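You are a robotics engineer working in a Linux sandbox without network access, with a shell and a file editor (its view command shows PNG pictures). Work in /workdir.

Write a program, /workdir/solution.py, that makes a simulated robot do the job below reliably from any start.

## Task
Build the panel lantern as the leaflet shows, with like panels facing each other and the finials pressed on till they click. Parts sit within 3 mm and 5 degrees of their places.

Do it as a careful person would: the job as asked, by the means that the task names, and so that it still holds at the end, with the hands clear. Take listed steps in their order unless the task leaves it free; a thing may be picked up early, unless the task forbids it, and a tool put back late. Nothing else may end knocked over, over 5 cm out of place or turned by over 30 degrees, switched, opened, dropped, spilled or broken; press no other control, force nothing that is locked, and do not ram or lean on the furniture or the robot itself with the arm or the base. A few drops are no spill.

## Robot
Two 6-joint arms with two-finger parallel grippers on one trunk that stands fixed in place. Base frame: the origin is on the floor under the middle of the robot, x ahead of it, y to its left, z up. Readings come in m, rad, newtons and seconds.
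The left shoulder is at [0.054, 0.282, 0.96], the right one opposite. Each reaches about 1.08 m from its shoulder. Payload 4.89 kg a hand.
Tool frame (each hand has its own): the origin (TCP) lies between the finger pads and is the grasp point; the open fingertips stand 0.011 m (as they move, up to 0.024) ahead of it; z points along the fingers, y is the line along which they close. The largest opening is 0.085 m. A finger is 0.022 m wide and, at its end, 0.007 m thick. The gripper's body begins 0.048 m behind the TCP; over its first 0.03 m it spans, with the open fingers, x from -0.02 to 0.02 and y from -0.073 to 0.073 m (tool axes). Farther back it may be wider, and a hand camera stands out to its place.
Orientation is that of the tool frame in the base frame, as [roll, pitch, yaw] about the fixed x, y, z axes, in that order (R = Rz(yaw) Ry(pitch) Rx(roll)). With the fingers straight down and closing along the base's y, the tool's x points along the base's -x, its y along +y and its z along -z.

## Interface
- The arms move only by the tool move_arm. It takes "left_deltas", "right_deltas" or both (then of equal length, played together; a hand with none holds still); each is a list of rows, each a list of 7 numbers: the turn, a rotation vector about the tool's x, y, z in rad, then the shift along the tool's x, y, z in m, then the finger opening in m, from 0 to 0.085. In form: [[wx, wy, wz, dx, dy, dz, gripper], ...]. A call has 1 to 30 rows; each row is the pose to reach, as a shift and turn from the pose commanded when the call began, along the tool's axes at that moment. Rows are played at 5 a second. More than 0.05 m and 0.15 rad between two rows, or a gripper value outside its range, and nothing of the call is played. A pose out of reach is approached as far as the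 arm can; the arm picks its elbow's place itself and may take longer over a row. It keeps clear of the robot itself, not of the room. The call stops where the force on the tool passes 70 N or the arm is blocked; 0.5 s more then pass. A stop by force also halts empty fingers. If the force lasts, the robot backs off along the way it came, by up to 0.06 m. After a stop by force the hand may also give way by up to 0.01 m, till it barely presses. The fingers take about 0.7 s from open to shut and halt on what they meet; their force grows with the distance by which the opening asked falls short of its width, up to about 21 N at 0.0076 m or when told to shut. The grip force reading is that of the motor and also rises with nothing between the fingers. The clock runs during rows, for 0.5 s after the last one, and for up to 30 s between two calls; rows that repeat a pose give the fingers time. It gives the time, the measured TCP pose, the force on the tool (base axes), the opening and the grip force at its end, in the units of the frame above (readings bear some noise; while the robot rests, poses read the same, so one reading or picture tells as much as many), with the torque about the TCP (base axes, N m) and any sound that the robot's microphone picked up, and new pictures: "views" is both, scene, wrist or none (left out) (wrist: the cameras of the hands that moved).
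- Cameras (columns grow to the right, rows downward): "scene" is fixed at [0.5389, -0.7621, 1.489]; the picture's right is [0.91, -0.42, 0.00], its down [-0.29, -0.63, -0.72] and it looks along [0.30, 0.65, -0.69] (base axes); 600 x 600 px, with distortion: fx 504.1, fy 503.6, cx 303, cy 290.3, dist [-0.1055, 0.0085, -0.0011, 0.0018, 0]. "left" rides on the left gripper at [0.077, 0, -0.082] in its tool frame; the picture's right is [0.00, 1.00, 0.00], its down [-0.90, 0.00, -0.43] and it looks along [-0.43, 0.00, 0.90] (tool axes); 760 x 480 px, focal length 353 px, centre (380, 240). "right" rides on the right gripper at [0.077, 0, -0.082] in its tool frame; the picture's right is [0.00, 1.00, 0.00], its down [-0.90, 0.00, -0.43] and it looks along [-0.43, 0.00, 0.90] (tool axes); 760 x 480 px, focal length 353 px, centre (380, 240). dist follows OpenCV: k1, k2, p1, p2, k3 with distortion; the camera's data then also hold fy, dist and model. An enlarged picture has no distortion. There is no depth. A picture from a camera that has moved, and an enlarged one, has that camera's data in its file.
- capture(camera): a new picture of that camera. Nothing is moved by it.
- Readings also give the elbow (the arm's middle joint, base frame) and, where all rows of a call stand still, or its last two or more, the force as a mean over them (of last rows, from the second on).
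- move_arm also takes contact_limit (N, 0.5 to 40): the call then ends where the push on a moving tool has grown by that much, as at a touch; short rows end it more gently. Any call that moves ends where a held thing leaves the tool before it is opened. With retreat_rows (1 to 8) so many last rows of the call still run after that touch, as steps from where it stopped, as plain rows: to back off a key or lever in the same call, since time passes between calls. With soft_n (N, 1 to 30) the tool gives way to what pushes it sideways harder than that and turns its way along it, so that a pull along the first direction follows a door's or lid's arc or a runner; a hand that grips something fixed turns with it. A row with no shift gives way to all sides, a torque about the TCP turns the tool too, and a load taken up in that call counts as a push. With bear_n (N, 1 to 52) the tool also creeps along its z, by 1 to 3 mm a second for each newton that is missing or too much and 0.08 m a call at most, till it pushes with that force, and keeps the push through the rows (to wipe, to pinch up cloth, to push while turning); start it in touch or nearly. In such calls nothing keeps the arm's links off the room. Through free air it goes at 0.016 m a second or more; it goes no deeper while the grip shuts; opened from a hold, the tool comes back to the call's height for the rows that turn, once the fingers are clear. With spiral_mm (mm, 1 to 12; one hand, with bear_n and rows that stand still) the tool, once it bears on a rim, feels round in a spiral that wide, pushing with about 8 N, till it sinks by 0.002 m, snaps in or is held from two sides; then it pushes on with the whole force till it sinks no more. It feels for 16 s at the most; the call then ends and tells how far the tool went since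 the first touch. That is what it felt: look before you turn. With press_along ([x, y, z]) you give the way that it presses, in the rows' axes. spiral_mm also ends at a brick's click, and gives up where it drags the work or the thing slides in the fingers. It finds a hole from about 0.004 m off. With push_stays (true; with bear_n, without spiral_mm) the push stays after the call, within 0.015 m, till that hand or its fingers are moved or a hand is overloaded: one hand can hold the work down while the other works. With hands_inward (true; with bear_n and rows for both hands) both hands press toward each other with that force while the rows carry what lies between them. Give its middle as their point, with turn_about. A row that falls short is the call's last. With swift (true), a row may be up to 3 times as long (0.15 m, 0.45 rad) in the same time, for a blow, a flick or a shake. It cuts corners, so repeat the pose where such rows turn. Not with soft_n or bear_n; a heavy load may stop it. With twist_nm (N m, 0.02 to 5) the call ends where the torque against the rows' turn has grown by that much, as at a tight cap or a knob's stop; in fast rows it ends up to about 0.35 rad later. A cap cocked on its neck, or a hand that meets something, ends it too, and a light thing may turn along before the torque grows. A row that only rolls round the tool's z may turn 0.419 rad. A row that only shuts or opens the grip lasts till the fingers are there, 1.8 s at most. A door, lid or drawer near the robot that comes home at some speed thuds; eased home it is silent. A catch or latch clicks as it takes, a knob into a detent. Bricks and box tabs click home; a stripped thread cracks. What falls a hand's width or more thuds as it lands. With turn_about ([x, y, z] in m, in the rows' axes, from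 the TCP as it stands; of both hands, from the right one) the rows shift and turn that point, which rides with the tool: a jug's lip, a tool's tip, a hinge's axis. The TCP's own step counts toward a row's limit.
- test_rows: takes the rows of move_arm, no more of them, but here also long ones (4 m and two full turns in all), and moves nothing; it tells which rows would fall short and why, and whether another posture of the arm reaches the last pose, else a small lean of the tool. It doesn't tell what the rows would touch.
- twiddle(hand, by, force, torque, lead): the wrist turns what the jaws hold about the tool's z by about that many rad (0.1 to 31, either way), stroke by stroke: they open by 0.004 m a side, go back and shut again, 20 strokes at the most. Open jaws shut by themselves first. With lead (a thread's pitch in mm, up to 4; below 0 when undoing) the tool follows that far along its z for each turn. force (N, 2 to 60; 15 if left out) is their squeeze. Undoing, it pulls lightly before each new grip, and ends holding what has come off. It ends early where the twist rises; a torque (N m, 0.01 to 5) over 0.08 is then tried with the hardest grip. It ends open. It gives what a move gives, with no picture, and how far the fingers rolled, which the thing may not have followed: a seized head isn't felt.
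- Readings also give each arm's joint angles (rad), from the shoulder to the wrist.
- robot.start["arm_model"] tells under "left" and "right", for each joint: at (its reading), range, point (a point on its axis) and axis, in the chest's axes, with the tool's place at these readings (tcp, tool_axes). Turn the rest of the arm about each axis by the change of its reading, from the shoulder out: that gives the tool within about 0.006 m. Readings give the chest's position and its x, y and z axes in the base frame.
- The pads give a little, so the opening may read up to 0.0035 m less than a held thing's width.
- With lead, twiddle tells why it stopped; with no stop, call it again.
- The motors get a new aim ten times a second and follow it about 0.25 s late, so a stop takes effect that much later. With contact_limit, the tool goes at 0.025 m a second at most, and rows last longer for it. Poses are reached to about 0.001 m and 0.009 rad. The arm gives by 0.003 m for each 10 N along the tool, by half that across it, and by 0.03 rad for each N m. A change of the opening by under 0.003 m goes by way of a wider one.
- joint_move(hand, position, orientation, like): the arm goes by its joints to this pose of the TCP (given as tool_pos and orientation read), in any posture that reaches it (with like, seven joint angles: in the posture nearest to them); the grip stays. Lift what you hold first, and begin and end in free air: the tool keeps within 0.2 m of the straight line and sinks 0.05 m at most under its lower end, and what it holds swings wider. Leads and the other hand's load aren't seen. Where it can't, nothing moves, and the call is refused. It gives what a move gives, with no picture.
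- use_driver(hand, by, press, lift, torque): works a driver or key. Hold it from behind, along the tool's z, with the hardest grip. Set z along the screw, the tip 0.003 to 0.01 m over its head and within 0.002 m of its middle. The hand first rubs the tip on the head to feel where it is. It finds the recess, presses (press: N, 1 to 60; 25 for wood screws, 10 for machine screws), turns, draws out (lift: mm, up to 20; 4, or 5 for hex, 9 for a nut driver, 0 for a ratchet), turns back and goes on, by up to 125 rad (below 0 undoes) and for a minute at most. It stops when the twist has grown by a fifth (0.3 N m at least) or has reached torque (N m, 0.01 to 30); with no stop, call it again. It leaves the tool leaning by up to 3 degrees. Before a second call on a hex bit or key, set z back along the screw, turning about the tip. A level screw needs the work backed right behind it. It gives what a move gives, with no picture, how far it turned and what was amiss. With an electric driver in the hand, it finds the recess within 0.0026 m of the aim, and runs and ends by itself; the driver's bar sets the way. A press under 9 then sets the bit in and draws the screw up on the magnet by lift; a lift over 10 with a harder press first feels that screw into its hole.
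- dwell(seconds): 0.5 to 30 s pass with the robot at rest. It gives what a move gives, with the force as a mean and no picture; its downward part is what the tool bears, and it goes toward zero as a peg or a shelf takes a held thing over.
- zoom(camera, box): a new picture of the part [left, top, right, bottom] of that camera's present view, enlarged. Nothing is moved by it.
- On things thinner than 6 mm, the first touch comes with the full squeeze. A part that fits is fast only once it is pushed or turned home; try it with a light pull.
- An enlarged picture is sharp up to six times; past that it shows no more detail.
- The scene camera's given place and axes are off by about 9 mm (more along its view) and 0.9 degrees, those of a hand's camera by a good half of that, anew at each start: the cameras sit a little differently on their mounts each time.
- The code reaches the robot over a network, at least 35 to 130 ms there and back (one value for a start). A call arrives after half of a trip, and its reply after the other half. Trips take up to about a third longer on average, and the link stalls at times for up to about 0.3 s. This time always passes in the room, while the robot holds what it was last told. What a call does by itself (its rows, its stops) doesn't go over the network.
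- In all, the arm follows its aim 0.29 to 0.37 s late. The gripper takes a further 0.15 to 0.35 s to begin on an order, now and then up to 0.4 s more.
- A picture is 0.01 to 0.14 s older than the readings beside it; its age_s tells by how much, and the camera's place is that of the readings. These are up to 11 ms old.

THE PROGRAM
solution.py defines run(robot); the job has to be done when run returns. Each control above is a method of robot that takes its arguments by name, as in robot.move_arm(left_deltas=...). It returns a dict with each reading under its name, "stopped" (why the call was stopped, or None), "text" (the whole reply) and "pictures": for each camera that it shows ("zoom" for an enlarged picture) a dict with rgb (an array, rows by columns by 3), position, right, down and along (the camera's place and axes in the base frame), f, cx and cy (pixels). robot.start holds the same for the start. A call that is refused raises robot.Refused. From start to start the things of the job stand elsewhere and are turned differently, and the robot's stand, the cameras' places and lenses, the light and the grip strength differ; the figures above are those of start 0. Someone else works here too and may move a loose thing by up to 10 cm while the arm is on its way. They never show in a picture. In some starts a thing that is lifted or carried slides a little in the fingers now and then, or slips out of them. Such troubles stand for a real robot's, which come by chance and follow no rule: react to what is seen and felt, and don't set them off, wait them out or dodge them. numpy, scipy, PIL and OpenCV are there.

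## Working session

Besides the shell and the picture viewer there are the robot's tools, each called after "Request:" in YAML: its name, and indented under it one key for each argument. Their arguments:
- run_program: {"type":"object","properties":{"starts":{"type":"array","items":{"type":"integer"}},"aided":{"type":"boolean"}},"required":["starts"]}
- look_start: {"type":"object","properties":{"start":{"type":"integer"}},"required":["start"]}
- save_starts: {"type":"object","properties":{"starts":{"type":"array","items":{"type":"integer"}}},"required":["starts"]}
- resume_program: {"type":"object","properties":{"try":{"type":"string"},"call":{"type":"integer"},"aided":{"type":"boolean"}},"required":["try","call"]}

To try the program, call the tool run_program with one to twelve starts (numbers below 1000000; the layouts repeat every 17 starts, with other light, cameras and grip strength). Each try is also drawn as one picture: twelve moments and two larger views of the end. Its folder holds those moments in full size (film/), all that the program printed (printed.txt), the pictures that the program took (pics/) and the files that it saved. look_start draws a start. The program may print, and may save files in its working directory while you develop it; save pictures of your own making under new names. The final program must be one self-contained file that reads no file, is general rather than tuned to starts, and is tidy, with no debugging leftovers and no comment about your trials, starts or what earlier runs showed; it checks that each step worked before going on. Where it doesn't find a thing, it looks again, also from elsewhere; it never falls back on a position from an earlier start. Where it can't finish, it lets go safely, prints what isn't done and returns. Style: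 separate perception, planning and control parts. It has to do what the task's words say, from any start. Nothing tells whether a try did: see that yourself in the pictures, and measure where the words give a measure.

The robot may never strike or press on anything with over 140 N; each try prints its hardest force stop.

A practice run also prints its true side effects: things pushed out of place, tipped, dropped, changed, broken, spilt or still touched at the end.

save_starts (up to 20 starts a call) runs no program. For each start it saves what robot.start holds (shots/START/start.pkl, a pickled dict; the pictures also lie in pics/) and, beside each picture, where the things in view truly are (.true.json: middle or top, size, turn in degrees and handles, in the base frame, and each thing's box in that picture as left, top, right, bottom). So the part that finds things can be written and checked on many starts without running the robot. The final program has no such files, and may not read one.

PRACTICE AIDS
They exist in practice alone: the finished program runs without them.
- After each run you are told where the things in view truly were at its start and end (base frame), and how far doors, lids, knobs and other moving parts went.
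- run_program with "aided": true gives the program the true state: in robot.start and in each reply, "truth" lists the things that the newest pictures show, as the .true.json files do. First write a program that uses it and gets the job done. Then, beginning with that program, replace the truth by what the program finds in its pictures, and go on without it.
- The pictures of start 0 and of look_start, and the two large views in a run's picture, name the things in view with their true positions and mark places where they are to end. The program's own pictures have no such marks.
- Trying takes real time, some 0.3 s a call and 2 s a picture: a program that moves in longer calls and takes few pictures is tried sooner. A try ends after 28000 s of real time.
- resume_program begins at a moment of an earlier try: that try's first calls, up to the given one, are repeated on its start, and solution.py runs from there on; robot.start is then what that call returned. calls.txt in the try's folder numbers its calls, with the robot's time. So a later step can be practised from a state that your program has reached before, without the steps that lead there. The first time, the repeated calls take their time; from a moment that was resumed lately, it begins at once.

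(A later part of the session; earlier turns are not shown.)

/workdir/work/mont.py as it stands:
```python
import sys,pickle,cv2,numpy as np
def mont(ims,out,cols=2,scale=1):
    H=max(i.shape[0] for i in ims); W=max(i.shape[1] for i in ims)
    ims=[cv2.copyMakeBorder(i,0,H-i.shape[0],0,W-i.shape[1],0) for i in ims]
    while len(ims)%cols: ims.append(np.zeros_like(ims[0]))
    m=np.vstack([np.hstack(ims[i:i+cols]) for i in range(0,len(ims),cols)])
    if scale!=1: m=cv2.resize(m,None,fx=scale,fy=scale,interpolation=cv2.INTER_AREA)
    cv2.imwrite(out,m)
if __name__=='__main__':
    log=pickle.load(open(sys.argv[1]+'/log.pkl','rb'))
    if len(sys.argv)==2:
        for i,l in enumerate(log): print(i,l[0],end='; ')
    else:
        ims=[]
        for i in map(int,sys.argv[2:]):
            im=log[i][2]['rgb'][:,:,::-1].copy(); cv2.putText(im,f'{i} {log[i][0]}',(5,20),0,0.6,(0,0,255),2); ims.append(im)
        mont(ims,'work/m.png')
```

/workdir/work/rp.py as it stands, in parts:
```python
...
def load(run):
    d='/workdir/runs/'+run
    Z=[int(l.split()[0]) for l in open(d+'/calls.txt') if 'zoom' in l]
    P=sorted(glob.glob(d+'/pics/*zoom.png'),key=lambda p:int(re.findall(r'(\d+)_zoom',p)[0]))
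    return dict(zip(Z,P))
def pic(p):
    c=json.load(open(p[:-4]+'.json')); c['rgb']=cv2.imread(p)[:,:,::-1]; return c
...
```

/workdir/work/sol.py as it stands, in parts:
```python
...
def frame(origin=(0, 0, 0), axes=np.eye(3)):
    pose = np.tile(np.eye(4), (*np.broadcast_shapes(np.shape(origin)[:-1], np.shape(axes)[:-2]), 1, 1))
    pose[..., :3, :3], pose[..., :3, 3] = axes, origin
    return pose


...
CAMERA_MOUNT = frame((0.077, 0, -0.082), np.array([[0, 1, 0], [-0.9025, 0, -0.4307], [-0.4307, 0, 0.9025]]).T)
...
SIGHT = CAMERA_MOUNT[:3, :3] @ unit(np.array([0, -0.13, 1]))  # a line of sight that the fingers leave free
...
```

Request:
run_program:
  starts: [1497,1498,1499,1500,1501,1502,1503,1504,1505,1506,1507,1508]

```text
start 1497: the program ran to its end; ended at 920 s after 416 calls; force stops 0; side effects: none; picture: runs/047_start1497/film.png
truly, at the start (base frame, m): battery candle middle [0.655, -0.078, 0.767], turned -30.0 degrees; opal chimney middle [0.682, -0.307, 0.789], turned 22.0 degrees; grooved post middle [0.719, 0.3, 0.835], turned -90.0 degrees; grooved post middle [0.784, 0.3, 0.835], turned -90.0 degrees; grooved post middle [0.849, 0.3, 0.835], turned -90.0 degrees; grooved post middle [0.914, 0.3, 0.835], turned -90.0 degrees; fabric panel middle [0.85, 0.19, 0.811], turned -90.0 degrees; fabric panel middle [0.718, 0.19, 0.811], turned -90.0 degrees; fabric panel middle [0.915, 0.19, 0.811], turned -90.0 degrees; fabric panel middle [0.785, 0.19, 0.811], turned -90.0 degrees; crown frame middle [0.864, -0.2, 0.769], turned -90.0 degrees; opal diffuser middle [0.745, -0.403, 0.765], turned 4.0 degrees; finial middle [0.761, 0.05, 0.764], turned -164.0 degrees; finial middle [0.738, -0.255, 0.764], turned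 95.0 degrees; finial middle [0.726, 0.067, 0.764], turned -92.0 degrees; finial middle [1.019, -0.271, 0.75], turned -17.0 degrees
truly, at the end (base frame, m): battery candle middle [0.87, -0.001, 0.799], turned -13.0 degrees; grooved post middle [0.811, -0.059, 0.839], turned 180.0 degrees; grooved post middle [0.927, 0.057, 0.839], turned -90.0 degrees; grooved post middle [0.927, -0.059, 0.839], turned 0.0 degrees; grooved post middle [0.811, 0.058, 0.839], turned -90.0 degrees; fabric panel middle [0.811, -0.001, 0.837], turned -90.0 degrees; fabric panel middle [0.869, -0.058, 0.837], turned -180.0 degrees; fabric panel middle [0.927, -0.001, 0.837], turned -90.0 degrees; fabric panel middle [0.869, 0.058, 0.837], turned 0.0 degrees; crown frame middle [0.87, 0.0, 0.903], turned -90.0 degrees; opal diffuser middle [0.87, -0.001, 0.915], turned 0.0 degrees; finial middle [0.927, 0.057, 0.921], turned -134.0 degrees; finial middle [0.811, -0.059, 0.921], turned 109.0 degrees; finial middle [0.811, 0.058, 0.921], turned -91.0 degrees; finial middle [0.927, -0.059, 0.921], turned 2.0 degrees
The lantern is built.

start 1498: the program ran to its end; ended at 840 s after 391 calls; force stops 0; side effects: none; picture: runs/047_start1498/film.png
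truly, at the start (base frame, m): battery candle middle [0.733, 0.083, 0.773], turned -112.0 degrees; opal chimney middle [0.637, -0.428, 0.765], turned 134.0 degrees; grooved post middle [0.719, 0.3, 0.835], turned -90.0 degrees; grooved post middle [0.784, 0.3, 0.835], turned -90.0 degrees; grooved post middle [0.849, 0.3, 0.835], turned -90.0 degrees; grooved post middle [0.914, 0.3, 0.835], turned -90.0 degrees; fabric panel middle [0.85, 0.19, 0.811], turned -90.0 degrees; fabric panel middle [0.718, 0.19, 0.812], turned -90.0 degrees; fabric panel middle [0.915, 0.19, 0.811], turned -90.0 degrees; fabric panel middle [0.785, 0.19, 0.811], turned -90.0 degrees; crown frame middle [0.864, -0.2, 0.769], turned -90.0 degrees; opal diffuser middle [0.922, -0.368, 0.765], turned 150.0 degrees; finial middle [0.646, 0.233, 0.752], turned 104.0 degrees; finial middle [0.641, 0.01, 0.752], turned 45.0 degrees; finial middle [0.628, -0.377, 0.752], turned -39.0 degrees; finial middle [0.77, -0.362, 0.764], turned -45.0 degrees
truly, at the end (base frame, m): battery candle middle [0.869, -0.001, 0.799], turned -112.0 degrees; grooved post middle [0.811, -0.058, 0.839], turned 180.0 degrees; grooved post middle [0.927, 0.058, 0.839], turned -89.0 degrees; grooved post middle [0.927, -0.058, 0.839], turned -2.0 degrees; grooved post middle [0.811, 0.058, 0.839], turned -90.0 degrees; fabric panel middle [0.811, 0.0, 0.837], turned -90.0 degrees; fabric panel middle [0.869, -0.058, 0.837], turned -180.0 degrees; fabric panel middle [0.927, 0.0, 0.837], turned -90.0 degrees; fabric panel middle [0.869, 0.057, 0.837], turned 0.0 degrees; crown frame middle [0.87, 0.0, 0.903], turned -90.0 degrees; opal diffuser middle [0.869, 0.0, 0.915], turned -180.0 degrees; finial middle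 [0.811, 0.058, 0.921], turned 74.0 degrees; finial middle [0.927, 0.058, 0.921], turned 90.0 degrees; finial middle [0.811, -0.058, 0.921], turned -8.0 degrees; finial middle [0.927, -0.058, 0.921], turned -60.0 degrees
The lantern is built.

start 1499: the program ran to its end; ended at 817 s after 384 calls; force stops 0; side effects: none; picture: runs/047_start1499/film.png
truly, at the start (base frame, m): battery candle middle [0.648, 0.114, 0.761], turned 158.0 degrees; opal chimney middle [0.646, -0.18, 0.777], turned -52.0 degrees; grooved post middle [0.719, 0.35, 0.835], turned -90.0 degrees; grooved post middle [0.784, 0.35, 0.835], turned -90.0 degrees; grooved post middle [0.849, 0.35, 0.835], turned -90.0 degrees; grooved post middle [0.914, 0.35, 0.835], turned -90.0 degrees; fabric panel middle [0.85, 0.24, 0.811], turned -90.0 degrees; fabric panel middle [0.718, 0.24, 0.812], turned -90.0 degrees; fabric panel middle [0.915, 0.24, 0.811], turned -90.0 degrees; fabric panel middle [0.785, 0.24, 0.811], turned -90.0 degrees; crown frame middle [0.864, -0.15, 0.769], turned -90.0 degrees; opal diffuser middle [0.891, -0.32, 0.765], turned -38.0 degrees; finial middle [0.685, 0.046, 0.764], turned 169.0 degrees; finial middle [0.684, -0.006, 0.764], turned 146.0 degrees; finial middle [0.688, -0.288, 0.764], turned 56.0 degrees; finial middle [0.733, -0.262, 0.764], turned -112.0 degrees
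truly, at the end (base frame, m): battery candle middle [0.869, 0.049, 0.799], turned 173.0 degrees; grooved post middle [0.927, -0.008, 0.839], turned -90.0 degrees; grooved post middle [0.811, -0.009, 0.839], turned -90.0 degrees; grooved post middle [0.927, 0.107, 0.839], turned -90.0 degrees; grooved post middle [0.811, 0.108, 0.839], turned -89.0 degrees; fabric panel middle [0.811, 0.05, 0.837], turned -90.0 degrees; fabric panel middle [0.869, 0.108, 0.837], turned 0.0 degrees; fabric panel middle [0.927, 0.05, 0.837], turned -90.0 degrees; fabric panel middle [0.869, -0.008, 0.837], turned 0.0 degrees; crown frame middle [0.869, 0.05, 0.903], turned -90.0 degrees; opal diffuser middle [0.868, 0.05, 0.915], turned 0.0 degrees; finial middle [0.927, -0.008, 0.921], turned -171.0 degrees; finial middle [0.927, 0.107, 0.921], turned -170.0 degrees; finial middle [0.811, 0.108, 0.921], turned 57.0 degrees; finial middle [0.811, -0.009, 0.921], turned -97.0 degrees
The lantern is built.

start 1500: the program ran to its end; ended at 1525 s after 653 calls; force stops 0; side effects: ln knob1 on the floor; picture: runs/047_start1500/film.png
truly, at the start (base frame, m): battery candle middle [0.637, -0.429, 0.761], turned 65.0 degrees; opal chimney middle [0.749, -0.536, 0.777], turned 26.0 degrees; grooved post middle [0.719, 0.2, 0.835], turned -90.0 degrees; grooved post middle [0.784, 0.2, 0.835], turned -90.0 degrees; grooved post middle [0.849, 0.2, 0.835], turned -90.0 degrees; grooved post middle [0.914, 0.2, 0.835], turned -90.0 degrees; fabric panel middle [0.85, 0.09, 0.811], turned -90.0 degrees; fabric panel middle [0.718, 0.09, 0.812], turned -90.0 degrees; fabric panel middle [0.915, 0.09, 0.811], turned -90.0 degrees; fabric panel middle [0.785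, 0.09, 0.811], turned -90.0 degrees; crown frame middle [0.864, -0.3, 0.769], turned -90.0 degrees; opal diffuser middle [0.896, -0.452, 0.765], turned 91.0 degrees; finial middle [0.709, -0.148, 0.764], turned 1.0 degrees; finial middle [0.732, -0.417, 0.764], turned -59.0 degrees; finial middle [0.718, -0.023, 0.764], turned -2.0 degrees; finial middle [0.68, -0.207, 0.764], turned 42.0 degrees
truly, at the end (base frame, m): grooved post middle [0.927, -0.158, 0.839], turned -91.0 degrees; grooved post middle [0.927, -0.042, 0.839], turned -89.0 degrees; grooved post middle [0.811, -0.159, 0.839], turned 180.0 degrees; grooved post middle [0.811, -0.043, 0.839], turned -180.0 degrees; fabric panel middle [0.927, -0.1, 0.837], turned -90.0 degrees; fabric panel middle [0.869, -0.158, 0.837], turned -180.0 degrees; fabric panel middle [0.811, -0.101, 0.837], turned -90.0 degrees; fabric panel middle [0.869, -0.042, 0.837], turned 0.0 degrees; crown frame middle [0.869, -0.101, 0.903], turned -90.0 degrees; opal diffuser middle [0.869, -0.101, 0.916], turned 90.0 degrees; finial middle [0.927, -0.158, 0.921], turned -31.0 degrees; finial middle [0.688, -0.17, 0.012], turned -43.0 degrees; finial middle [0.927, -0.042, 0.921], turned -16.0 degrees; finial middle [0.811, -0.159, 0.921], turned 41.0 degrees
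Trying again: the finial slipped out of the fingers.
Trying again: no finial is to be found.
Trying again: no finial is to be found.
Trying again: no finial is to be found.
Trying again: no finial is to be found.
Giving up: the finial could not be fitted.
Not done: finial.

start 1501: the program ran to its end; ended at 836 s after 400 calls; force stops 0; side effects: none; picture: runs/047_start1501/film.png
truly, at the start (base frame, m): battery candle middle [0.678, -0.179, 0.773], turned 141.0 degrees; opal chimney middle [0.825, -0.264, 0.789], turned 109.0 degrees; grooved post middle [0.719, 0.4, 0.835], turned -90.0 degrees; grooved post middle [0.784, 0.4, 0.835], turned -90.0 degrees; grooved post middle [0.849, 0.4, 0.835], turned -90.0 degrees; grooved post middle [0.914, 0.4, 0.835], turned -90.0 degrees; fabric panel middle [0.85, 0.29, 0.811], turned -90.0 degrees; fabric panel middle [0.718, 0.29, 0.812], turned -90.0 degrees; fabric panel middle [0.915, 0.29, 0.811], turned -90.0 degrees; fabric panel middle [0.785, 0.29, 0.811], turned -90.0 degrees; crown frame middle [0.864, -0.1, 0.769], turned -90.0 degrees; opal diffuser middle [0.932, -0.28, 0.765], turned -115.0 degrees; finial middle [0.815, 0.236, 0.764], turned 19.0 degrees; finial middle [0.651, -0.297, 0.752], turned 78.0 degrees; finial middle [0.649, -0.057, 0.752], turned -37.0 degrees; finial middle [0.804, -0.325, 0.752], turned 152.0 degrees
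truly, at the end (base frame, m): grooved post middle [0.811, 0.042, 0.839], turned -90.0 degrees; grooved post middle [0.927, 0.041, 0.839], turned -90.0 degrees; grooved post middle [0.811, 0.157, 0.839], turned -90.0 degrees; grooved post middle [0.927, 0.157, 0.839], turned -90.0 degrees; fabric panel middle [0.927, 0.099, 0.837], turned -90.0 degrees; fabric panel middle [0.869, 0.157, 0.837], turned 0.0 degrees; fabric panel middle [0.811, 0.099, 0.837], turned -90.0 degrees; fabric panel middle [0.869, 0.041, 0.837], turned 0.0 degrees; crown frame middle [0.869, 0.1, 0.903], turned -90.0 degrees; opal diffuser middle [0.869, 0.1, 0.915], turned -90.0 degrees; finial middle [0.927, 0.157, 0.921], turned 34.0 degrees; finial middle [0.811, 0.042, 0.921], turned 108.0 degrees; finial middle [0.927, 0.041, 0.921], turned -52.0 degrees; finial middle [0.811, 0.157, 0.921], turned 76.0 degrees
The lantern is built.

start 1502: the program ran to its end; ended at 847 s after 391 calls; force stops 0; side effects: none; picture: runs/047_start1502/film.png
truly, at the start (base frame, m): battery candle middle [0.658, -0.192, 0.768], turned -166.0 degrees; opal chimney middle [0.726, -0.088, 0.789], turned 40.0 degrees; grooved post middle [0.719, 0.3, 0.835], turned -90.0 degrees; grooved post middle [0.784, 0.3, 0.835], turned -90.0 degrees; grooved post middle [0.849, 0.3, 0.835], turned -90.0 degrees; grooved post middle [0.914, 0.3, 0.835], turned -90.0 degrees; fabric panel middle [0.85, 0.19, 0.811], turned -90.0 degrees; fabric panel middle [0.718, 0.19, 0.811], turned -90.0 degrees; fabric panel middle [0.915, 0.19, 0.811], turned -90.0 degrees; fabric panel middle [0.785, 0.19, 0.811], turned -90.0 degrees; crown frame middle [0.864, -0.2, 0.769], turned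 -90.0 degrees; opal diffuser middle [0.851, -0.4, 0.765], turned -122.0 degrees; finial middle [0.656, -0.339, 0.752], turned -51.0 degrees; finial middle [0.708, 0.108, 0.764], turned -55.0 degrees; finial middle [0.73, 0.038, 0.764], turned -4.0 degrees; finial middle [0.676, -0.437, 0.752], turned -32.0 degrees
truly, at the end (base frame, m): battery candle middle [0.868, -0.001, 0.799], turned 102.0 degrees; opal chimney middle [0.868, -0.001, 0.815], turned 40.0 degrees; grooved post middle [0.811, -0.059, 0.839], turned 180.0 degrees; grooved post middle [0.927, 0.057, 0.839], turned -90.0 degrees; grooved post middle [0.927, -0.058, 0.839], turned 0.0 degrees; grooved post middle [0.811, 0.058, 0.839], turned -90.0 degrees; fabric panel middle [0.811, 0.0, 0.837], turned -90.0 degrees; fabric panel middle [0.868, -0.058, 0.837], turned -180.0 degrees; fabric panel middle [0.927, 0.0, 0.837], turned -90.0 degrees; fabric panel middle [0.869, 0.058, 0.837], turned 0.0 degrees; crown frame middle [0.869, -0.001, 0.903], turned -90.0 degrees; opal diffuser middle [0.869, 0.0, 0.915], turned -90.0 degrees; finial middle [0.811, -0.059, 0.921], turned -6.0 degrees; finial middle [0.927, 0.057, 0.921], turned -55.0 degrees; finial middle [0.927, -0.058, 0.921], turned -48.0 degrees; finial middle [0.811, 0.058, 0.921], turned -77.0 degrees
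The lantern is built.

start 1503: the program ran to its end; ended at 951 s after 435 calls; force stops 0; side effects: none; picture: runs/047_start1503/film.png
truly, at the start (base frame, m): battery candle middle [0.642, 0.234, 0.761], turned -120.0 degrees; opal chimney middle [0.724, -0.141, 0.789], turned 12.0 degrees; grooved post middle [0.719, 0.3, 0.835], turned -90.0 degrees; grooved post middle [0.784, 0.3, 0.835], turned -90.0 degrees; grooved post middle [0.849, 0.3, 0.835], turned -90.0 degrees; grooved post middle [0.914, 0.3, 0.835], turned -90.0 degrees; fabric panel middle [0.85, 0.19, 0.811], turned -90.0 degrees; fabric panel middle [0.718, 0.19, 0.812], turned -90.0 degrees; fabric panel middle [0.915, 0.19, 0.811], turned -90.0 degrees; fabric panel middle [0.785, 0.19, 0.811], turned -90.0 degrees; crown frame middle [0.864, -0.2, 0.769], turned -90.0 degrees; opal diffuser middle [0.894, -0.446, 0.761], turned -113.0 degrees; finial middle [1.007, -0.107, 0.752], turned 124.0 degrees; finial middle [0.638, -0.082, 0.752], turned -67.0 degrees; finial middle [0.718, 0.027, 0.764], turned 107.0 degrees; finial middle [0.646, -0.031, 0.752], turned -24.0 degrees
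truly, at the end (base frame, m): battery candle middle [0.87, -0.001, 0.799], turned -125.0 degrees; grooved post middle [0.811, -0.058, 0.839], turned -180.0 degrees; grooved post middle [0.927, 0.057, 0.839], turned -90.0 degrees; grooved post middle [0.927, -0.058, 0.839], turned 0.0 degrees; grooved post middle [0.811, 0.057, 0.839], turned -90.0 degrees; fabric panel middle [0.811, -0.001, 0.837], turned -90.0 degrees; fabric panel middle [0.87, -0.059, 0.837], turned -180.0 degrees; fabric panel middle [0.927, -0.001, 0.837], turned -90.0 degrees; fabric panel middle [0.87, 0.057, 0.837], turned 0.0 degrees; crown frame middle [0.869, 0.0, 0.903], turned -180.0 degrees; opal diffuser middle [0.869, -0.001, 0.916], turned -89.0 degrees; finial middle [0.811, 0.057, 0.921], turned 172.0 degrees; finial middle [0.811, -0.058, 0.921], turned -82.0 degrees; finial middle [0.927, -0.058, 0.921], turned 62.0 degrees; finial middle [0.927, 0.057, 0.921], turned 6.0 degrees
Trying again: the crown slipped out of the fingers.
The lantern is built.

start 1504: the program ran to its end; ended at 866 s after 415 calls; force stops 0; side effects: none; picture: runs/047_start1504/film.png
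truly, at the start (base frame, m): battery candle middle [0.701, 0.187, 0.773], turned -128.0 degrees; opal chimney middle [0.679, -0.003, 0.789], turned 25.0 degrees; grooved post middle [0.719, 0.4, 0.835], turned -90.0 degrees; grooved post middle [0.784, 0.4, 0.835], turned -90.0 degrees; grooved post middle [0.849, 0.4, 0.835], turned -90.0 degrees; grooved post middle [0.914, 0.4, 0.835], turned -90.0 degrees; fabric panel middle [0.85, 0.29, 0.811], turned -90.0 degrees; fabric panel middle [0.718, 0.29, 0.811], turned -90.0 degrees; fabric panel middle [0.915, 0.29, 0.811], turned -90.0 degrees; fabric panel middle [0.785, 0.29, 0.811], turned -90.0 degrees; crown frame middle [0.864, -0.1, 0.769], turned -90.0 degrees; opal diffuser middle [0.727, -0.282, 0.765], turned -94.0 degrees; finial middle [0.976, 0.043, 0.752], turned -51.0 degrees; finial middle [0.742, 0.015, 0.764], turned 149.0 degrees; finial middle [0.877, -0.203, 0.764], turned 123.0 degrees; finial middle [0.854, -0.306, 0.764], turned 28.0 degrees
truly, at the end (base frame, m): battery candle middle [0.869, 0.1, 0.799], turned -161.0 degrees; opal chimney middle [0.868, 0.1, 0.815], turned 40.0 degrees; grooved post middle [0.811, 0.042, 0.839], turned -90.0 degrees; grooved post middle [0.927, 0.041, 0.839], turned -90.0 degrees; grooved post middle [0.811, 0.158, 0.839], turned -90.0 degrees; grooved post middle [0.927, 0.157, 0.839], turned -90.0 degrees; fabric panel middle [0.926, 0.1, 0.837], turned -90.0 degrees; fabric panel middle [0.869, 0.158, 0.837], turned 0.0 degrees; fabric panel middle [0.811, 0.1, 0.837], turned -90.0 degrees; fabric panel middle [0.868, 0.041, 0.837], turned 0.0 degrees; crown frame middle [0.869, 0.1, 0.903], turned -90.0 degrees; opal diffuser middle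 [0.87, 0.101, 0.915], turned -90.0 degrees; finial middle [0.927, 0.041, 0.921], turned -76.0 degrees; finial middle [0.927, 0.157, 0.921], turned 165.0 degrees; finial middle [0.811, 0.042, 0.921], turned 138.0 degrees; finial middle [0.811, 0.158, 0.921], turned 43.0 degrees
The lantern is built.

start 1505: the program ran to its end; ended at 840 s after 401 calls; force stops 0; side effects: none; picture: runs/047_start1505/film.png
truly, at the start (base frame, m): battery candle middle [0.64, 0.196, 0.761], turned -70.0 degrees; opal chimney middle [0.735, -0.205, 0.789], turned 87.0 degrees; grooved post middle [0.719, 0.2, 0.835], turned -90.0 degrees; grooved post middle [0.784, 0.2, 0.835], turned -90.0 degrees; grooved post middle [0.849, 0.2, 0.835], turned -90.0 degrees; grooved post middle [0.914, 0.2, 0.835], turned -90.0 degrees; fabric panel middle [0.85, 0.09, 0.811], turned -90.0 degrees; fabric panel middle [0.718, 0.09, 0.812], turned -90.0 degrees; fabric panel middle [0.915, 0.09, 0.811], turned -90.0 degrees; fabric panel middle [0.785, 0.09, 0.811], turned -90.0 degrees; crown frame middle [0.864, -0.3, 0.769], turned -90.0 degrees; opal diffuser middle [0.937, -0.514, 0.765], turned -46.0 degrees; finial middle [0.653, -0.167, 0.75], turned 93.0 degrees; finial middle [0.765, -0.542, 0.752], turned -90.0 degrees; finial middle [0.728, -0.044, 0.764], turned 47.0 degrees; finial middle [0.732, -0.122, 0.764], turned 51.0 degrees
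truly, at the end (base frame, m): battery candle middle [0.869, -0.1, 0.799], turned -86.0 degrees; grooved post middle [0.927, -0.158, 0.839], turned -91.0 degrees; grooved post middle [0.927, -0.042, 0.839], turned -89.0 degrees; grooved post middle [0.811, -0.158, 0.839], turned -180.0 degrees; grooved post middle [0.811, -0.042, 0.839], turned 180.0 degrees; fabric panel middle [0.927, -0.1, 0.837], turned -90.0 degrees; fabric panel middle [0.869, -0.158, 0.837], turned -180.0 degrees; fabric panel middle [0.81, -0.1, 0.837], turned -90.0 degrees; fabric panel middle [0.868, -0.043, 0.837], turned 0.0 degrees; crown frame middle [0.869, -0.101, 0.903], turned -90.0 degrees; opal diffuser middle [0.869, -0.101, 0.916], turned 0.0 degrees; finial middle [0.81, -0.042, 0.921], turned 137.0 degrees; finial middle [0.811, -0.158, 0.921], turned -93.0 degrees; finial middle [0.927, -0.042, 0.921], turned 33.0 degrees; finial middle [0.927, -0.158, 0.921], turned 22.0 degrees
The lantern is built.

start 1506: the program ran to its end; ended at 1031 s after 490 calls; force stops 0; side effects: none; picture: runs/047_start1506/film.png
truly, at the start (base frame, m): battery candle middle [0.679, -0.248, 0.773], turned -93.0 degrees; opal chimney middle [0.643, -0.184, 0.783], turned 84.0 degrees; grooved post middle [0.719, 0.3, 0.835], turned -90.0 degrees; grooved post middle [0.784, 0.3, 0.835], turned -90.0 degrees; grooved post middle [0.849, 0.3, 0.835], turned -90.0 degrees; grooved post middle [0.914, 0.3, 0.835], turned -90.0 degrees; fabric panel middle [0.85, 0.19, 0.811], turned -90.0 degrees; fabric panel middle [0.718, 0.19, 0.811], turned -90.0 degrees; fabric panel middle [0.915, 0.19, 0.811], turned -90.0 degrees; fabric panel middle [0.785, 0.19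, 0.811], turned -90.0 degrees; crown frame middle [0.864, -0.2, 0.769], turned -90.0 degrees; opal diffuser middle [0.864, -0.444, 0.761], turned -124.0 degrees; finial middle [0.624, 0.039, 0.752], turned -138.0 degrees; finial middle [0.744, -0.282, 0.764], turned -43.0 degrees; finial middle [0.703, -0.107, 0.764], turned 33.0 degrees; finial middle [0.956, -0.313, 0.764], turned -151.0 degrees
truly, at the end (base frame, m): grooved post middle [0.81, -0.059, 0.839], turned -180.0 degrees; grooved post middle [0.926, -0.058, 0.839], turned 0.0 degrees; grooved post middle [0.81, 0.058, 0.839], turned -90.0 degrees; fabric panel middle [0.81, -0.001, 0.837], turned -90.0 degrees; fabric panel middle [0.869, -0.058, 0.837], turned -179.0 degrees; crown frame middle [0.868, 0.0, 0.903], turned -90.0 degrees; opal diffuser middle [0.868, 0.0, 0.915], turned -90.0 degrees; finial middle [0.926, 0.058, 0.921], turned -93.0 degrees; finial middle [0.81, 0.058, 0.921], turned -43.0 degrees; finial middle [0.81, -0.059, 0.921], turned 48.0 degrees; finial middle [0.926, -0.058, 0.921], turned -167.0 degrees
Trying again: a post is not where it was.
Trying again: the red panel cannot be taken straight to its place.
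The lantern is built.

start 1507: the program ran to its end; ended at 875 s after 395 calls; force stops 0; side effects: none; picture: runs/047_start1507/film.png
truly, at the start (base frame, m): battery candle middle [0.728, 0.165, 0.773], turned 179.0 degrees; opal chimney middle [0.783, -0.402, 0.789], turned 144.0 degrees; grooved post middle [0.769, 0.3, 0.835], turned -90.0 degrees; grooved post middle [0.834, 0.3, 0.835], turned -90.0 degrees; grooved post middle [0.899, 0.3, 0.835], turned -90.0 degrees; grooved post middle [0.964, 0.3, 0.835], turned -90.0 degrees; fabric panel middle [0.9, 0.19, 0.811], turned -90.0 degrees; fabric panel middle [0.768, 0.19, 0.811], turned -90.0 degrees; fabric panel middle [0.965, 0.19, 0.811], turned -90.0 degrees; fabric panel middle [0.835, 0.19, 0.811], turned -90.0 degrees; crown frame middle [0.914, -0.2, 0.769], turned -90.0 degrees; opal diffuser middle [0.953, -0.425, 0.763], turned -20.0 degrees; finial middle [0.687, -0.198, 0.752], turned 103.0 degrees; finial middle [0.792, -0.182, 0.764], turned -22.0 degrees; finial middle [0.701, -0.124, 0.752], turned 104.0 degrees; finial middle [0.729, -0.041, 0.764], turned -91.0 degrees
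truly, at the end (base frame, m): battery candle middle [0.919, 0.0, 0.799], turned 164.0 degrees; grooved post middle [0.977, -0.059, 0.839], turned -89.0 degrees; grooved post middle [0.977, 0.057, 0.839], turned -89.0 degrees; grooved post middle [0.861, -0.058, 0.839], turned -90.0 degrees; grooved post middle [0.861, 0.058, 0.839], turned -90.0 degrees; fabric panel middle [0.977, -0.001, 0.837], turned -90.0 degrees; fabric panel middle [0.919, -0.059, 0.837], turned 180.0 degrees; fabric panel middle [0.86, 0.0, 0.837], turned -90.0 degrees; fabric panel middle [0.918, 0.057, 0.837], turned 0.0 degrees; crown frame middle [0.918, -0.001, 0.903], turned -90.0 degrees; opal diffuser middle [0.919, -0.001, 0.916], turned 0.0 degrees; finial middle [0.861, -0.058, 0.921], turned 119.0 degrees; finial middle [0.977, -0.059, 0.921], turned -155.0 degrees; finial middle [0.86, 0.058, 0.921], turned 119.0 degrees; finial middle [0.977, 0.057, 0.921], turned -106.0 degrees
The lantern is built.

start 1508: the program ran to its end; ended at 927 s after 417 calls; force stops 0; side effects: none; picture: runs/047_start1508/film.png
truly, at the start (base frame, m): battery candle middle [0.638, 0.03, 0.761], turned 67.0 degrees; opal chimney middle [0.646, -0.436, 0.766], turned -52.0 degrees; grooved post middle [0.719, 0.3, 0.835], turned -90.0 degrees; grooved post middle [0.784, 0.3, 0.835], turned -90.0 degrees; grooved post middle [0.849, 0.3, 0.835], turned -90.0 degrees; grooved post middle [0.914, 0.3, 0.835], turned -90.0 degrees; fabric panel middle [0.85, 0.19, 0.811], turned -90.0 degrees; fabric panel middle [0.718, 0.19, 0.812], turned -90.0 degrees; fabric panel middle [0.915, 0.19, 0.811], turned -90.0 degrees; fabric panel middle [0.785, 0.19, 0.811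], turned -90.0 degrees; crown frame middle [0.864, -0.2, 0.769], turned -90.0 degrees; opal diffuser middle [0.878, -0.406, 0.765], turned -146.0 degrees; finial middle [0.733, -0.142, 0.764], turned 25.0 degrees; finial middle [0.813, 0.13, 0.764], turned -7.0 degrees; finial middle [0.641, -0.07, 0.752], turned 167.0 degrees; finial middle [0.655, -0.292, 0.75], turned -92.0 degrees
truly, at the end (base frame, m): grooved post middle [0.811, -0.058, 0.839], turned 179.0 degrees; grooved post middle [0.927, 0.057, 0.839], turned -88.0 degrees; grooved post middle [0.811, 0.057, 0.839], turned -89.0 degrees; fabric panel middle [0.811, 0.0, 0.837], turned -90.0 degrees; fabric panel middle [0.869, -0.059, 0.837], turned 180.0 degrees; fabric panel middle [0.869, 0.057, 0.837], turned 0.0 degrees; crown frame middle [0.869, 0.0, 0.903], turned -90.0 degrees; opal diffuser middle [0.87, 0.001, 0.915], turned -90.0 degrees; finial middle [0.811, -0.058, 0.921], turned 40.0 degrees; finial middle [0.927, -0.058, 0.921], turned 159.0 degrees; finial middle [0.927, 0.057, 0.921], turned -147.0 degrees; finial middle [0.811, 0.057, 0.921], turned 10.0 degrees
The lantern is built.
```

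```bash
cd /workdir/work; cp ../solution.py solution_047.py; cp -r src src_047; cat zp.py; ls ../runs/047_start1500; grep -n "zoom" ../runs/047_start1500/calls.txt | sed -n 115,150p | tr '\n' ';'; sed -n 335,420p ../runs/047_start1500/calls.txt | tr '\n' ';'
```

```text
import sys,glob,cv2,re
from mont import mont
d='/workdir/runs/'+sys.argv[1]
Z=[int(l.split()[0]) for l in open(d+'/calls.txt') if 'zoom' in l]
P=sorted(glob.glob(d+'/pics/*zoom.png'),key=lambda p:int(re.findall(r'(\d+)_zoom',p)[0]))
assert len(Z)==len(P),(len(Z),len(P))
M=dict(zip(Z,P)); ims=[]
for c in map(int,sys.argv[4:]):
    im=cv2.imread(M[c]); s=float(sys.argv[3])*760/im.shape[1]; im=cv2.resize(im,None,fx=s,fy=s,interpolation=cv2.INTER_AREA); cv2.putText(im,str(c),(5,20),0,.6,(0,0,255),2); ims.append(im)
mont(ims,'m.png',int(sys.argv[2]))
calls.txt
film
film.png
pics
printed.txt
solution.py
410:410 918.9 s zoom;412:412 925.6 s zoom;414:414 930.1 s zoom;416:416 935.3 s zoom;418:418 940.6 s zoom;420:420 945.0 s zoom;422:422 949.9 s zoom;424:424 954.6 s zoom;426:426 958.9 s zoom;428:428 963.4 s zoom;430:430 967.7 s zoom;432:432 972.6 s zoom;434:434 979.4 s zoom;436:436 985.0 s zoom;438:438 989.9 s zoom;440:440 991.6 s zoom;442:442 996.9 s zoom;444:444 1004.0 s zoom;446:446 1007.3 s zoom;448:448 1011.2 s zoom;450:450 1017.5 s zoom;452:452 1021.3 s zoom;454:454 1024.2 s zoom;456:456 1032.5 s zoom;459:459 1040.8 s zoom;461:461 1047.8 s zoom;463:463 1051.1 s zoom;465:465 1056.4 s zoom;467:467 1060.4 s zoom;469:469 1066.3 s zoom;471:471 1072.4 s zoom;473:473 1076.9 s zoom;475:475 1082.6 s zoom;477:477 1086.8 s zoom;480:480 1093.8 s zoom;482:482 1098.4 s zoom;335 737.3 s zoom;336 741.1 s move_arm;337 742.6 s move_arm;338 745.4 s move_arm;339 750.5 s move_arm;340 755.4 s move_arm;341 760.1 s move_arm;342 760.2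 s zoom;343 760.4 s zoom;344 761.6 s move_arm;345 762.8 s move_arm;346 766.4 s move_arm;347 768.1 s move_arm;348 770.1 s move_arm;349 771.8 s move_arm;350 774.3 s move_arm;351 774.4 s zoom;352 774.6 s zoom;353 779.9 s move_arm;354 781.8 s move_arm;355 781.9 s zoom;356 787.1 s move_arm;357 787.2 s zoom;358 790.0 s move_arm;359 795.6 s move_arm;360 795.8 s zoom;361 799.5 s move_arm;362 801.3 s move_arm;363 804.0 s move_arm;364 807.7 s move_arm;365 813.3 s move_arm;366 816.3 s move_arm;367 816.4 s zoom;368 816.5 s zoom;369 817.8 s move_arm;370 819.0 s move_arm;371 822.5 s move_arm;372 824.3 s move_arm;373 826.3 s move_arm;374 827.8 s move_arm;375 830.4 s move_arm;376 830.5 s zoom;377 830.6 s zoom;378 833.5 s move_arm;379 835.2 s move_arm;380 835.4 s zoom;381 841.0 s move_arm;382 841.1 s zoom;383 844.0 s move_arm;384 849.8 s move_arm;385 849.9 s zoom;386 853.7 s move_arm;387 855.3 s move_arm;388 858.1 s move_arm;389 863.5 s move_arm;390 867.6 s move_arm;391 869.3 s move_arm;392 871.9 s move_arm;393 873.7 s move_arm;394 875.4 s move_arm;395 875.5 s zoom;396 880.5 s move_arm;397 880.7 s zoom;398 884.9 s move_arm;399 885.0 s zoom;400 890.6 s move_arm;401 890.8 s zoom;402 897.3 s move_arm;403 897.4 s zoom;404 902.2 s move_arm;405 902.3 s zoom;406 910.2 s move_arm;407 913.6 s move_arm;408 913.7 s zoom;409 918.7 s move_arm;410 918.9 s zoom;411 925.5 s move_arm;412 925.6 s zoom;413 930.0 s move_arm;414 930.1 s zoom;415 935.1 s move_arm;416 935.3 s zoom;417 940.5 s move_arm;418 940.6 s zoom;419 944.9 s move_arm;420 945.0 s zoom;
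```

View /workdir/runs/047_start1500/film.png

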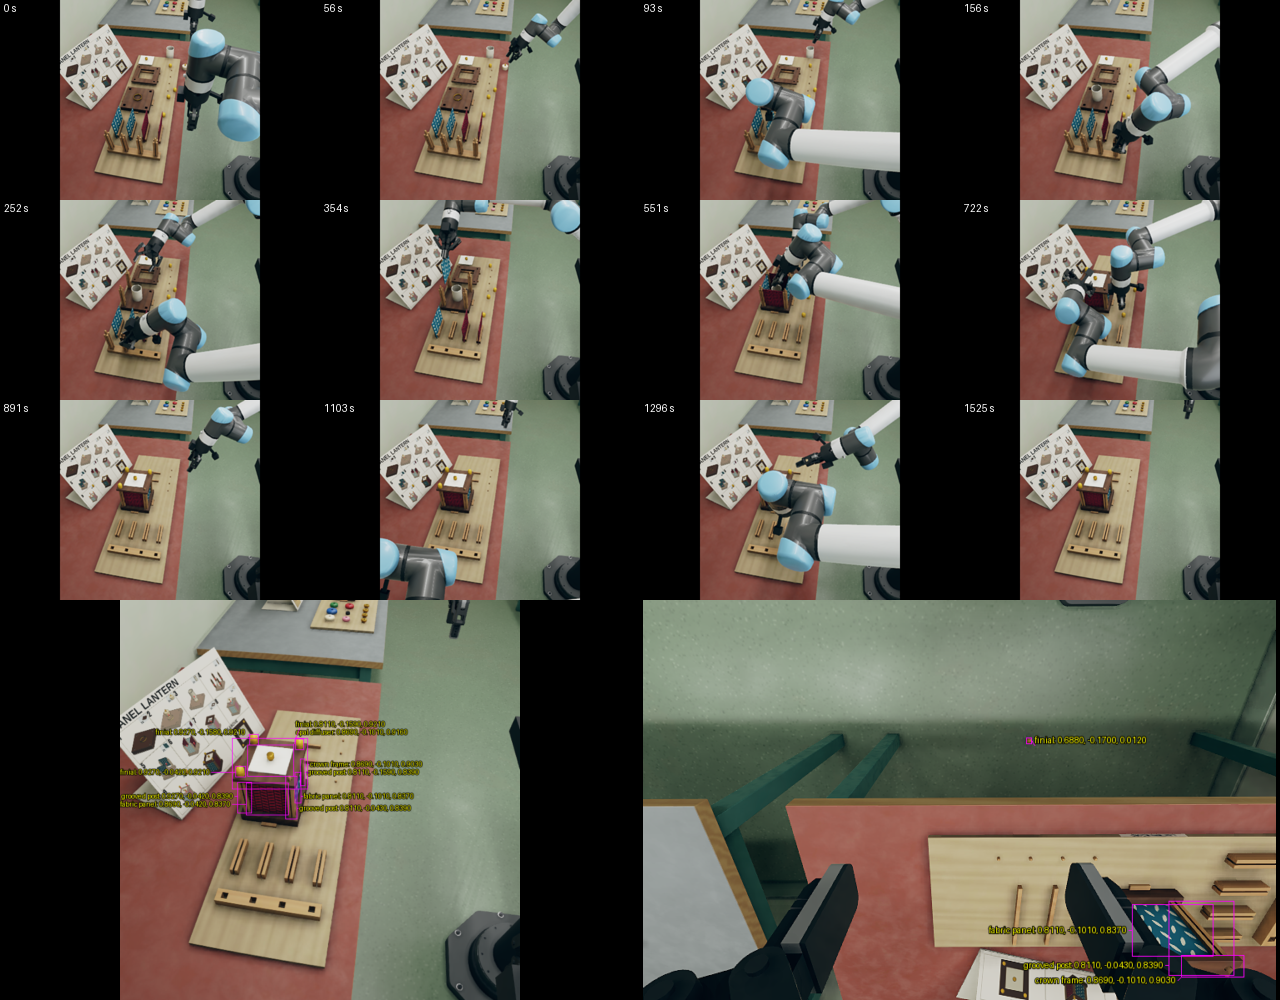

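```bash
cd /workdir/work; cat > t_1500.py <<'E'
from rp import *
run='047_start1500'
M=load(run)
for z in [376,377,380,382,385,395,397,399,401]:
    c=pic(M[z]); p=np.array(c['position']); R=np.column_stack([c[n] for n in ('right','down','along')])
    T=frame(p,R)@np.linalg.inv(CAMERA_MOUNT); s=T[:3,:3]@SIGHT
    print(z,'tcp',T[:3,3]*1000,'z',T[:3,2]*10,'sight hits',(p+s*(0.755-p[2])/s[2])*1000)
E
python3 t_1500.py; python3 zp.py 047_start1500 3 0.6 380 382 385 395 397 399; ls ../runs/047_start1500/film; grep -n "def plan_picks" -B75 -A75 src/e1_grasps.py | sed -n 1,175p
```

```text
376 tcp [826.5 -37.9 973.3] z [-1.6 -9.2 -3.5] sight hits [ 701.3 -407.9  755. ]
377 tcp [ 797.7 -166.2  996.1] z [ 3.3  1.9 -9.3] sight hits [920.8 -96.2 755. ]
380 tcp [ 742.3 -421.7  874.4] z [  0.4   0.8 -10. ] sight hits [ 736.5 -414.6  755. ]
382 tcp [ 731.2 -342.8  847.3] z [-1.1 -6.3 -7.7] sight hits [ 728.4 -421.1  755. ]
385 tcp [ 718.9 -418.5  838. ] z [ 3.7  1.  -9.3] sight hits [ 726.6 -416.8  755. ]
395 tcp [ 696.2 -128.3  962.5] z [ 1.3  2.2 -9.7] sight hits [743.9 -72.9 755. ]
397 tcp [ 687.5 -110.3  961.7] z [ 3.5  1.3 -9.3] sight hits [744.6 -74.5 755. ]
399 tcp [ 734.4 -203.4  971.6] z [  0.5  -0.7 -10. ] sight hits [ 725.6 -212.6  755. ]
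401 tcp [ 618.2 -213.1  948.9] z [ 3.7  0.  -9.3] sight hits [ 717.8 -212.6  755. ]
00_0s.png
01_56s.png
02_93s.png
03_156s.png
04_252s.png
05_354s.png
06_551s.png
07_722s.png
08_891s.png
09_1103s.png
10_1296s.png
11_1525s.png
194-    return np.where(slack > LEAST_REACH, 2 * ramp(slack, 0.06, 0) ** 2 + 3 * ramp(slack, 0.01, 0), np.inf)
195-
196-
197-def station_costs(side, how, shut, obstacles):
198-    """The cost of each track of tool poses, at whose last pose a part is taken or left."""
199-    opened = np.stack([withdrawn(shut[:, -1], share, how.rise) for share in (0, 0.4, 1)], 1)
200-    costs = reach_cost(joints_for(side, np.concatenate([shut, opened], 1))[1].min(1))
201-    for stations, opening in ((opened, how.opening), (shut, how.width)):
202-        for fingers, least, ample in ((True, 0.0008, 0.005), (False, 0.003, 0.014)):
203-            live = np.isfinite(costs)
204-            stack = stations[live].reshape(-1, 4, 4)
205-            bulk = carried(finger_boxes(opening), stack) if fingers else arm_boxes(side, stack, hand_boxes(opening))
206-            gaps = clearance(bulk, obstacles, ample).reshape(-1, stations.shape[1]).min(1)
207-            costs[live] += np.where(gaps > least, (0.3 if fingers else 0.7) * ramp(gaps, ample, least), np.inf)
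208-    return costs
209-
210-
211-def best_turns(side, how, track, turns, grips, obstacles):
212-    """For each grip, which of a part's equivalent turns suits the arm best on this track, and its cost."""
213-    tools = track @ turns[:, None] @ grips[:, None, None]
214-    costs = station_costs(side, how, tools.reshape(-1, *track.shape), obstacles).reshape(tools.shape[:2])
215-    costs += 0.05 * abs(joints_for(side, tools[:, :, -1])[0] - joints_for(side, HOMES[side])[0]).sum(-1)
216-    costs += 0.5 * (turns[:, 2, 2] < 0)
217-    return turns[costs.argmin(1)], costs.min(1)
218-
219-
220-def free_height(part, obstacles):
221-    """How far a part has to go straight up to be free."""
222-    heights = np.array([0.015, 0.02, 0.03, 0.045, 0.06, 0.09, 0.12, 0.135, 0.15, 0.16])
223-    lifted = carried(part.shape.boxes, moved(part.pose, np.outer(heights, UP)))
224-    return min(heights[clearance(lifted, obstacles) > 0.006], default=heights[-1])
225-
226-
227-@dataclass
228-class Transfer:
229-    cost: float
230-    side: str
231-    part: Part
232-    how: Handling
233-    grip: np.ndarray  # the tool's pose in the part's frame, after the part's turn at either end
234-    pick_turn: np.ndarray
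235-    pitch: np.ndarray  # of the tool as it takes the part
236-    lift: float
237-    place: Spot = None
238-    place_turn: np.ndarray = None
239-    style: tuple = (0, 0)
240-
241-    @property
242-    def pick(self):
243-        return self.part.pose @ self.pick_turn @ self.grip @ self.pitch
244-
245-    def approach(self, share=1.0):
246-        return withdrawn(self.pick, share, self.how.rise)
247-
248-    @property
249-    def lifted(self):
250-        return moved(self.pick, self.lift * UP)
251-
252-    @property
253-    def track(self):
254-        return self.place.track(*self.style) @ self.place_turn
255-
256-    def adapt(self, grip):
257-        """Takes a bolder style if this grip leaves too little reach. Returns whether the place is in reach."""
258-        def slack(style):
259-            return joints_for(self.side, replace(self, style=style).track @ grip)[1].min()
260-
261-        bolder = [style for style in self.place.styles if style >= self.style]
262-        self.style = max(bolder, key=lambda style: min(slack(style), LEAST_REACH))
263-        return slack(self.style) > 0
264-
265-    def resembles(self, other):
266-        return self.side == other.side and distance_between(self.grip @ self.pitch, other.grip @ other.pitch) < 0.03
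267-
268-
269:def plan_picks(part, obstacles):
270-    """The ways in which the arms can take the part."""
271-    shape, height, picks = part.shape, free_height(part, obstacles) + SLIDE, []
272-    for how in filter(None, (HANDLING[shape], MAKESHIFT.get(shape))):
273-        track = moved(part.pose, np.outer((1, 0.25, 0), (height + how.sag) * UP))
274-        for side in SIDES:
275-            turns, costs = best_turns(side, how, track, shape.turns, how.grips @ how.pitches, obstacles)
276-            picks += [Transfer(cost, side, part, how, *option, height + how.sag)
277-                      for cost, *option in zip(costs + how.costs, how.grips, turns, how.pitches) if cost < np.inf]
278-        if picks and not part.astray:
279-            break
280-    return picks
281-
282-
283-def plan_transfers(picks, place, obstacles):
284-    """The picks by which a part can also be taken to this place, the best first."""
285-    transfers, families = [], dict.fromkeys((pick.side, pick.how) for pick in picks)
286-    for style, (side, how) in itertools.product(place.styles, families):
287-        toll, bound = 80 * style[0] + style[1] ** 2 / 3, min((known.cost for known in transfers), default=np.inf)
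288-        chosen = [pick for pick in picks if (pick.side, pick.how) == (side, how) and pick.cost + toll < bound + 1]
289-        if chosen:
290-            grips = np.array([pick.grip for pick in chosen])
291-            turns, costs = best_turns(side, how, place.track(*style), place.shape.turns, grips, obstacles)
292-            transfers += [replace(pick, cost=pick.cost + cost + toll, place=place, place_turn=place_turn, style=style)
293-                          for pick, place_turn, cost in zip(chosen, turns, costs) if cost < np.inf]
294-    return sorted(transfers, key=lambda transfer: transfer.cost)
295-
296-
297-DRAG_LENGTHS = (0.012, 0.03, 0.06, 0.09, 0.12, 0.16, 0.22)
298-DRAG_TURNS = np.array([turn(UP, heading) @ turn(EY, -tilt) @ FINGERS_DOWN @ turn(UP, roll) @ shift(z=-fingertips(0))
299-                       for tilt in (0, 20, 32, 42, 52, 62, 74) for heading in range(0, 360, 10 if tilt else 360)
300-                       for roll in range(0, 360, 45)])
301-SHUT_HAND = Handling(0, 0)
302-
303-
304-def touches_on(part, side, obstacles):
305-    """Tool poses in which an arm's shut fingertips rest on top of a part."""
306-    eyes = [part.middle + share * (point - part.middle) + UP for point in part.points for share in (0.4, 0.75)]
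307-    tops = [eye - UP * drop for eye in eyes if (drop := first_hits(eye, -UP[None], part.boxes)[0]) < np.inf]
308-    turns = moved(DRAG_TURNS, np.outer(abs(DRAG_TURNS[:, 2, :2]) @ (FINGER_WIDTH / 2, 0.007), UP))
309-    touches = np.concatenate([moved(turns, top) for top in np.unique(np.round(tops, 3), axis=0)])
310-    touches = np.random.default_rng(0).permutation(touches[joints_for(side, touches)[1] > LEAST_REACH])[:6000]
311-    return touches[np.isfinite(station_costs(side, SHUT_HAND, touches[:, None], obstacles))][:400]
312-
313-
314-def plan_drags(part, scene, lengths):
315-    """Ways to drag a part by one of the lengths to where it can be taken: the arm, its pose and its shift."""
316-    obstacles = scene.obstacles(part)
317-    options = {side: touches for side in SIDES if len(touches := touches_on(part, side, obstacles))}
318-    least = min(clearance(part.boxes[None], obstacles)[0], 0) - 0.002
319-    for length, heading in itertools.product(lengths, range(0, 360, 30)) if options else ():
320-        by = length * (scene.site @ turn(UP, heading))[:3, 0]
321-        steps = np.outer(np.linspace(1, 0, 2 + int(length / 0.02)), by)
322-        there = replace(part, pose=moved(part.pose, by))
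323-        if (apply(np.linalg.inv(scene.site), there.middle)[0] < TABLE_X[0] + 0.025
324-                or clearance(carried(part.boxes, frame(steps)), obstacles).min() < least
325-                or len(plan_picks(there, obstacles)) < 5):
326-            continue
327-        for side, touches in options.items():
328-            tracks = np.stack([withdrawn(moved(touches, by)), *(moved(touches, step) for step in steps)], 1)
329-            ahead = ((touches @ shift(z=fingertips(0)))[:, :3, 3] - part.middle) @ unit(by)
330-            costs = station_costs(side, SHUT_HAND, tracks, obstacles) + 10 * abs(ahead + 0.015)
331-            costs += 2 * touches[:, 2, 2] + abs(touches[:, 2, 1])
332-            if costs.min() < np.inf:
333-                yield side, touches[costs.argmin()], by
334-
335-
336-def finished_lantern(scene):
337-    return join(*(carried(shape.boxes, scene.base.pose @ drawn_seat(shape, k)) for shape, k in BUILD_ORDER))
338-
339-
340-def holder_spots(scene, part):
341-    """The empty places in the holders that take such a part. A panel may also stand on its side."""
342-    shape, spots = part.shape, []
343-    if shape in PANELS:
344-        sideways = shift(z=PANEL_WIDTH / 2) @ turn(EY, 90) @ shift(z=-PANEL_HEIGHT / 2)
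```

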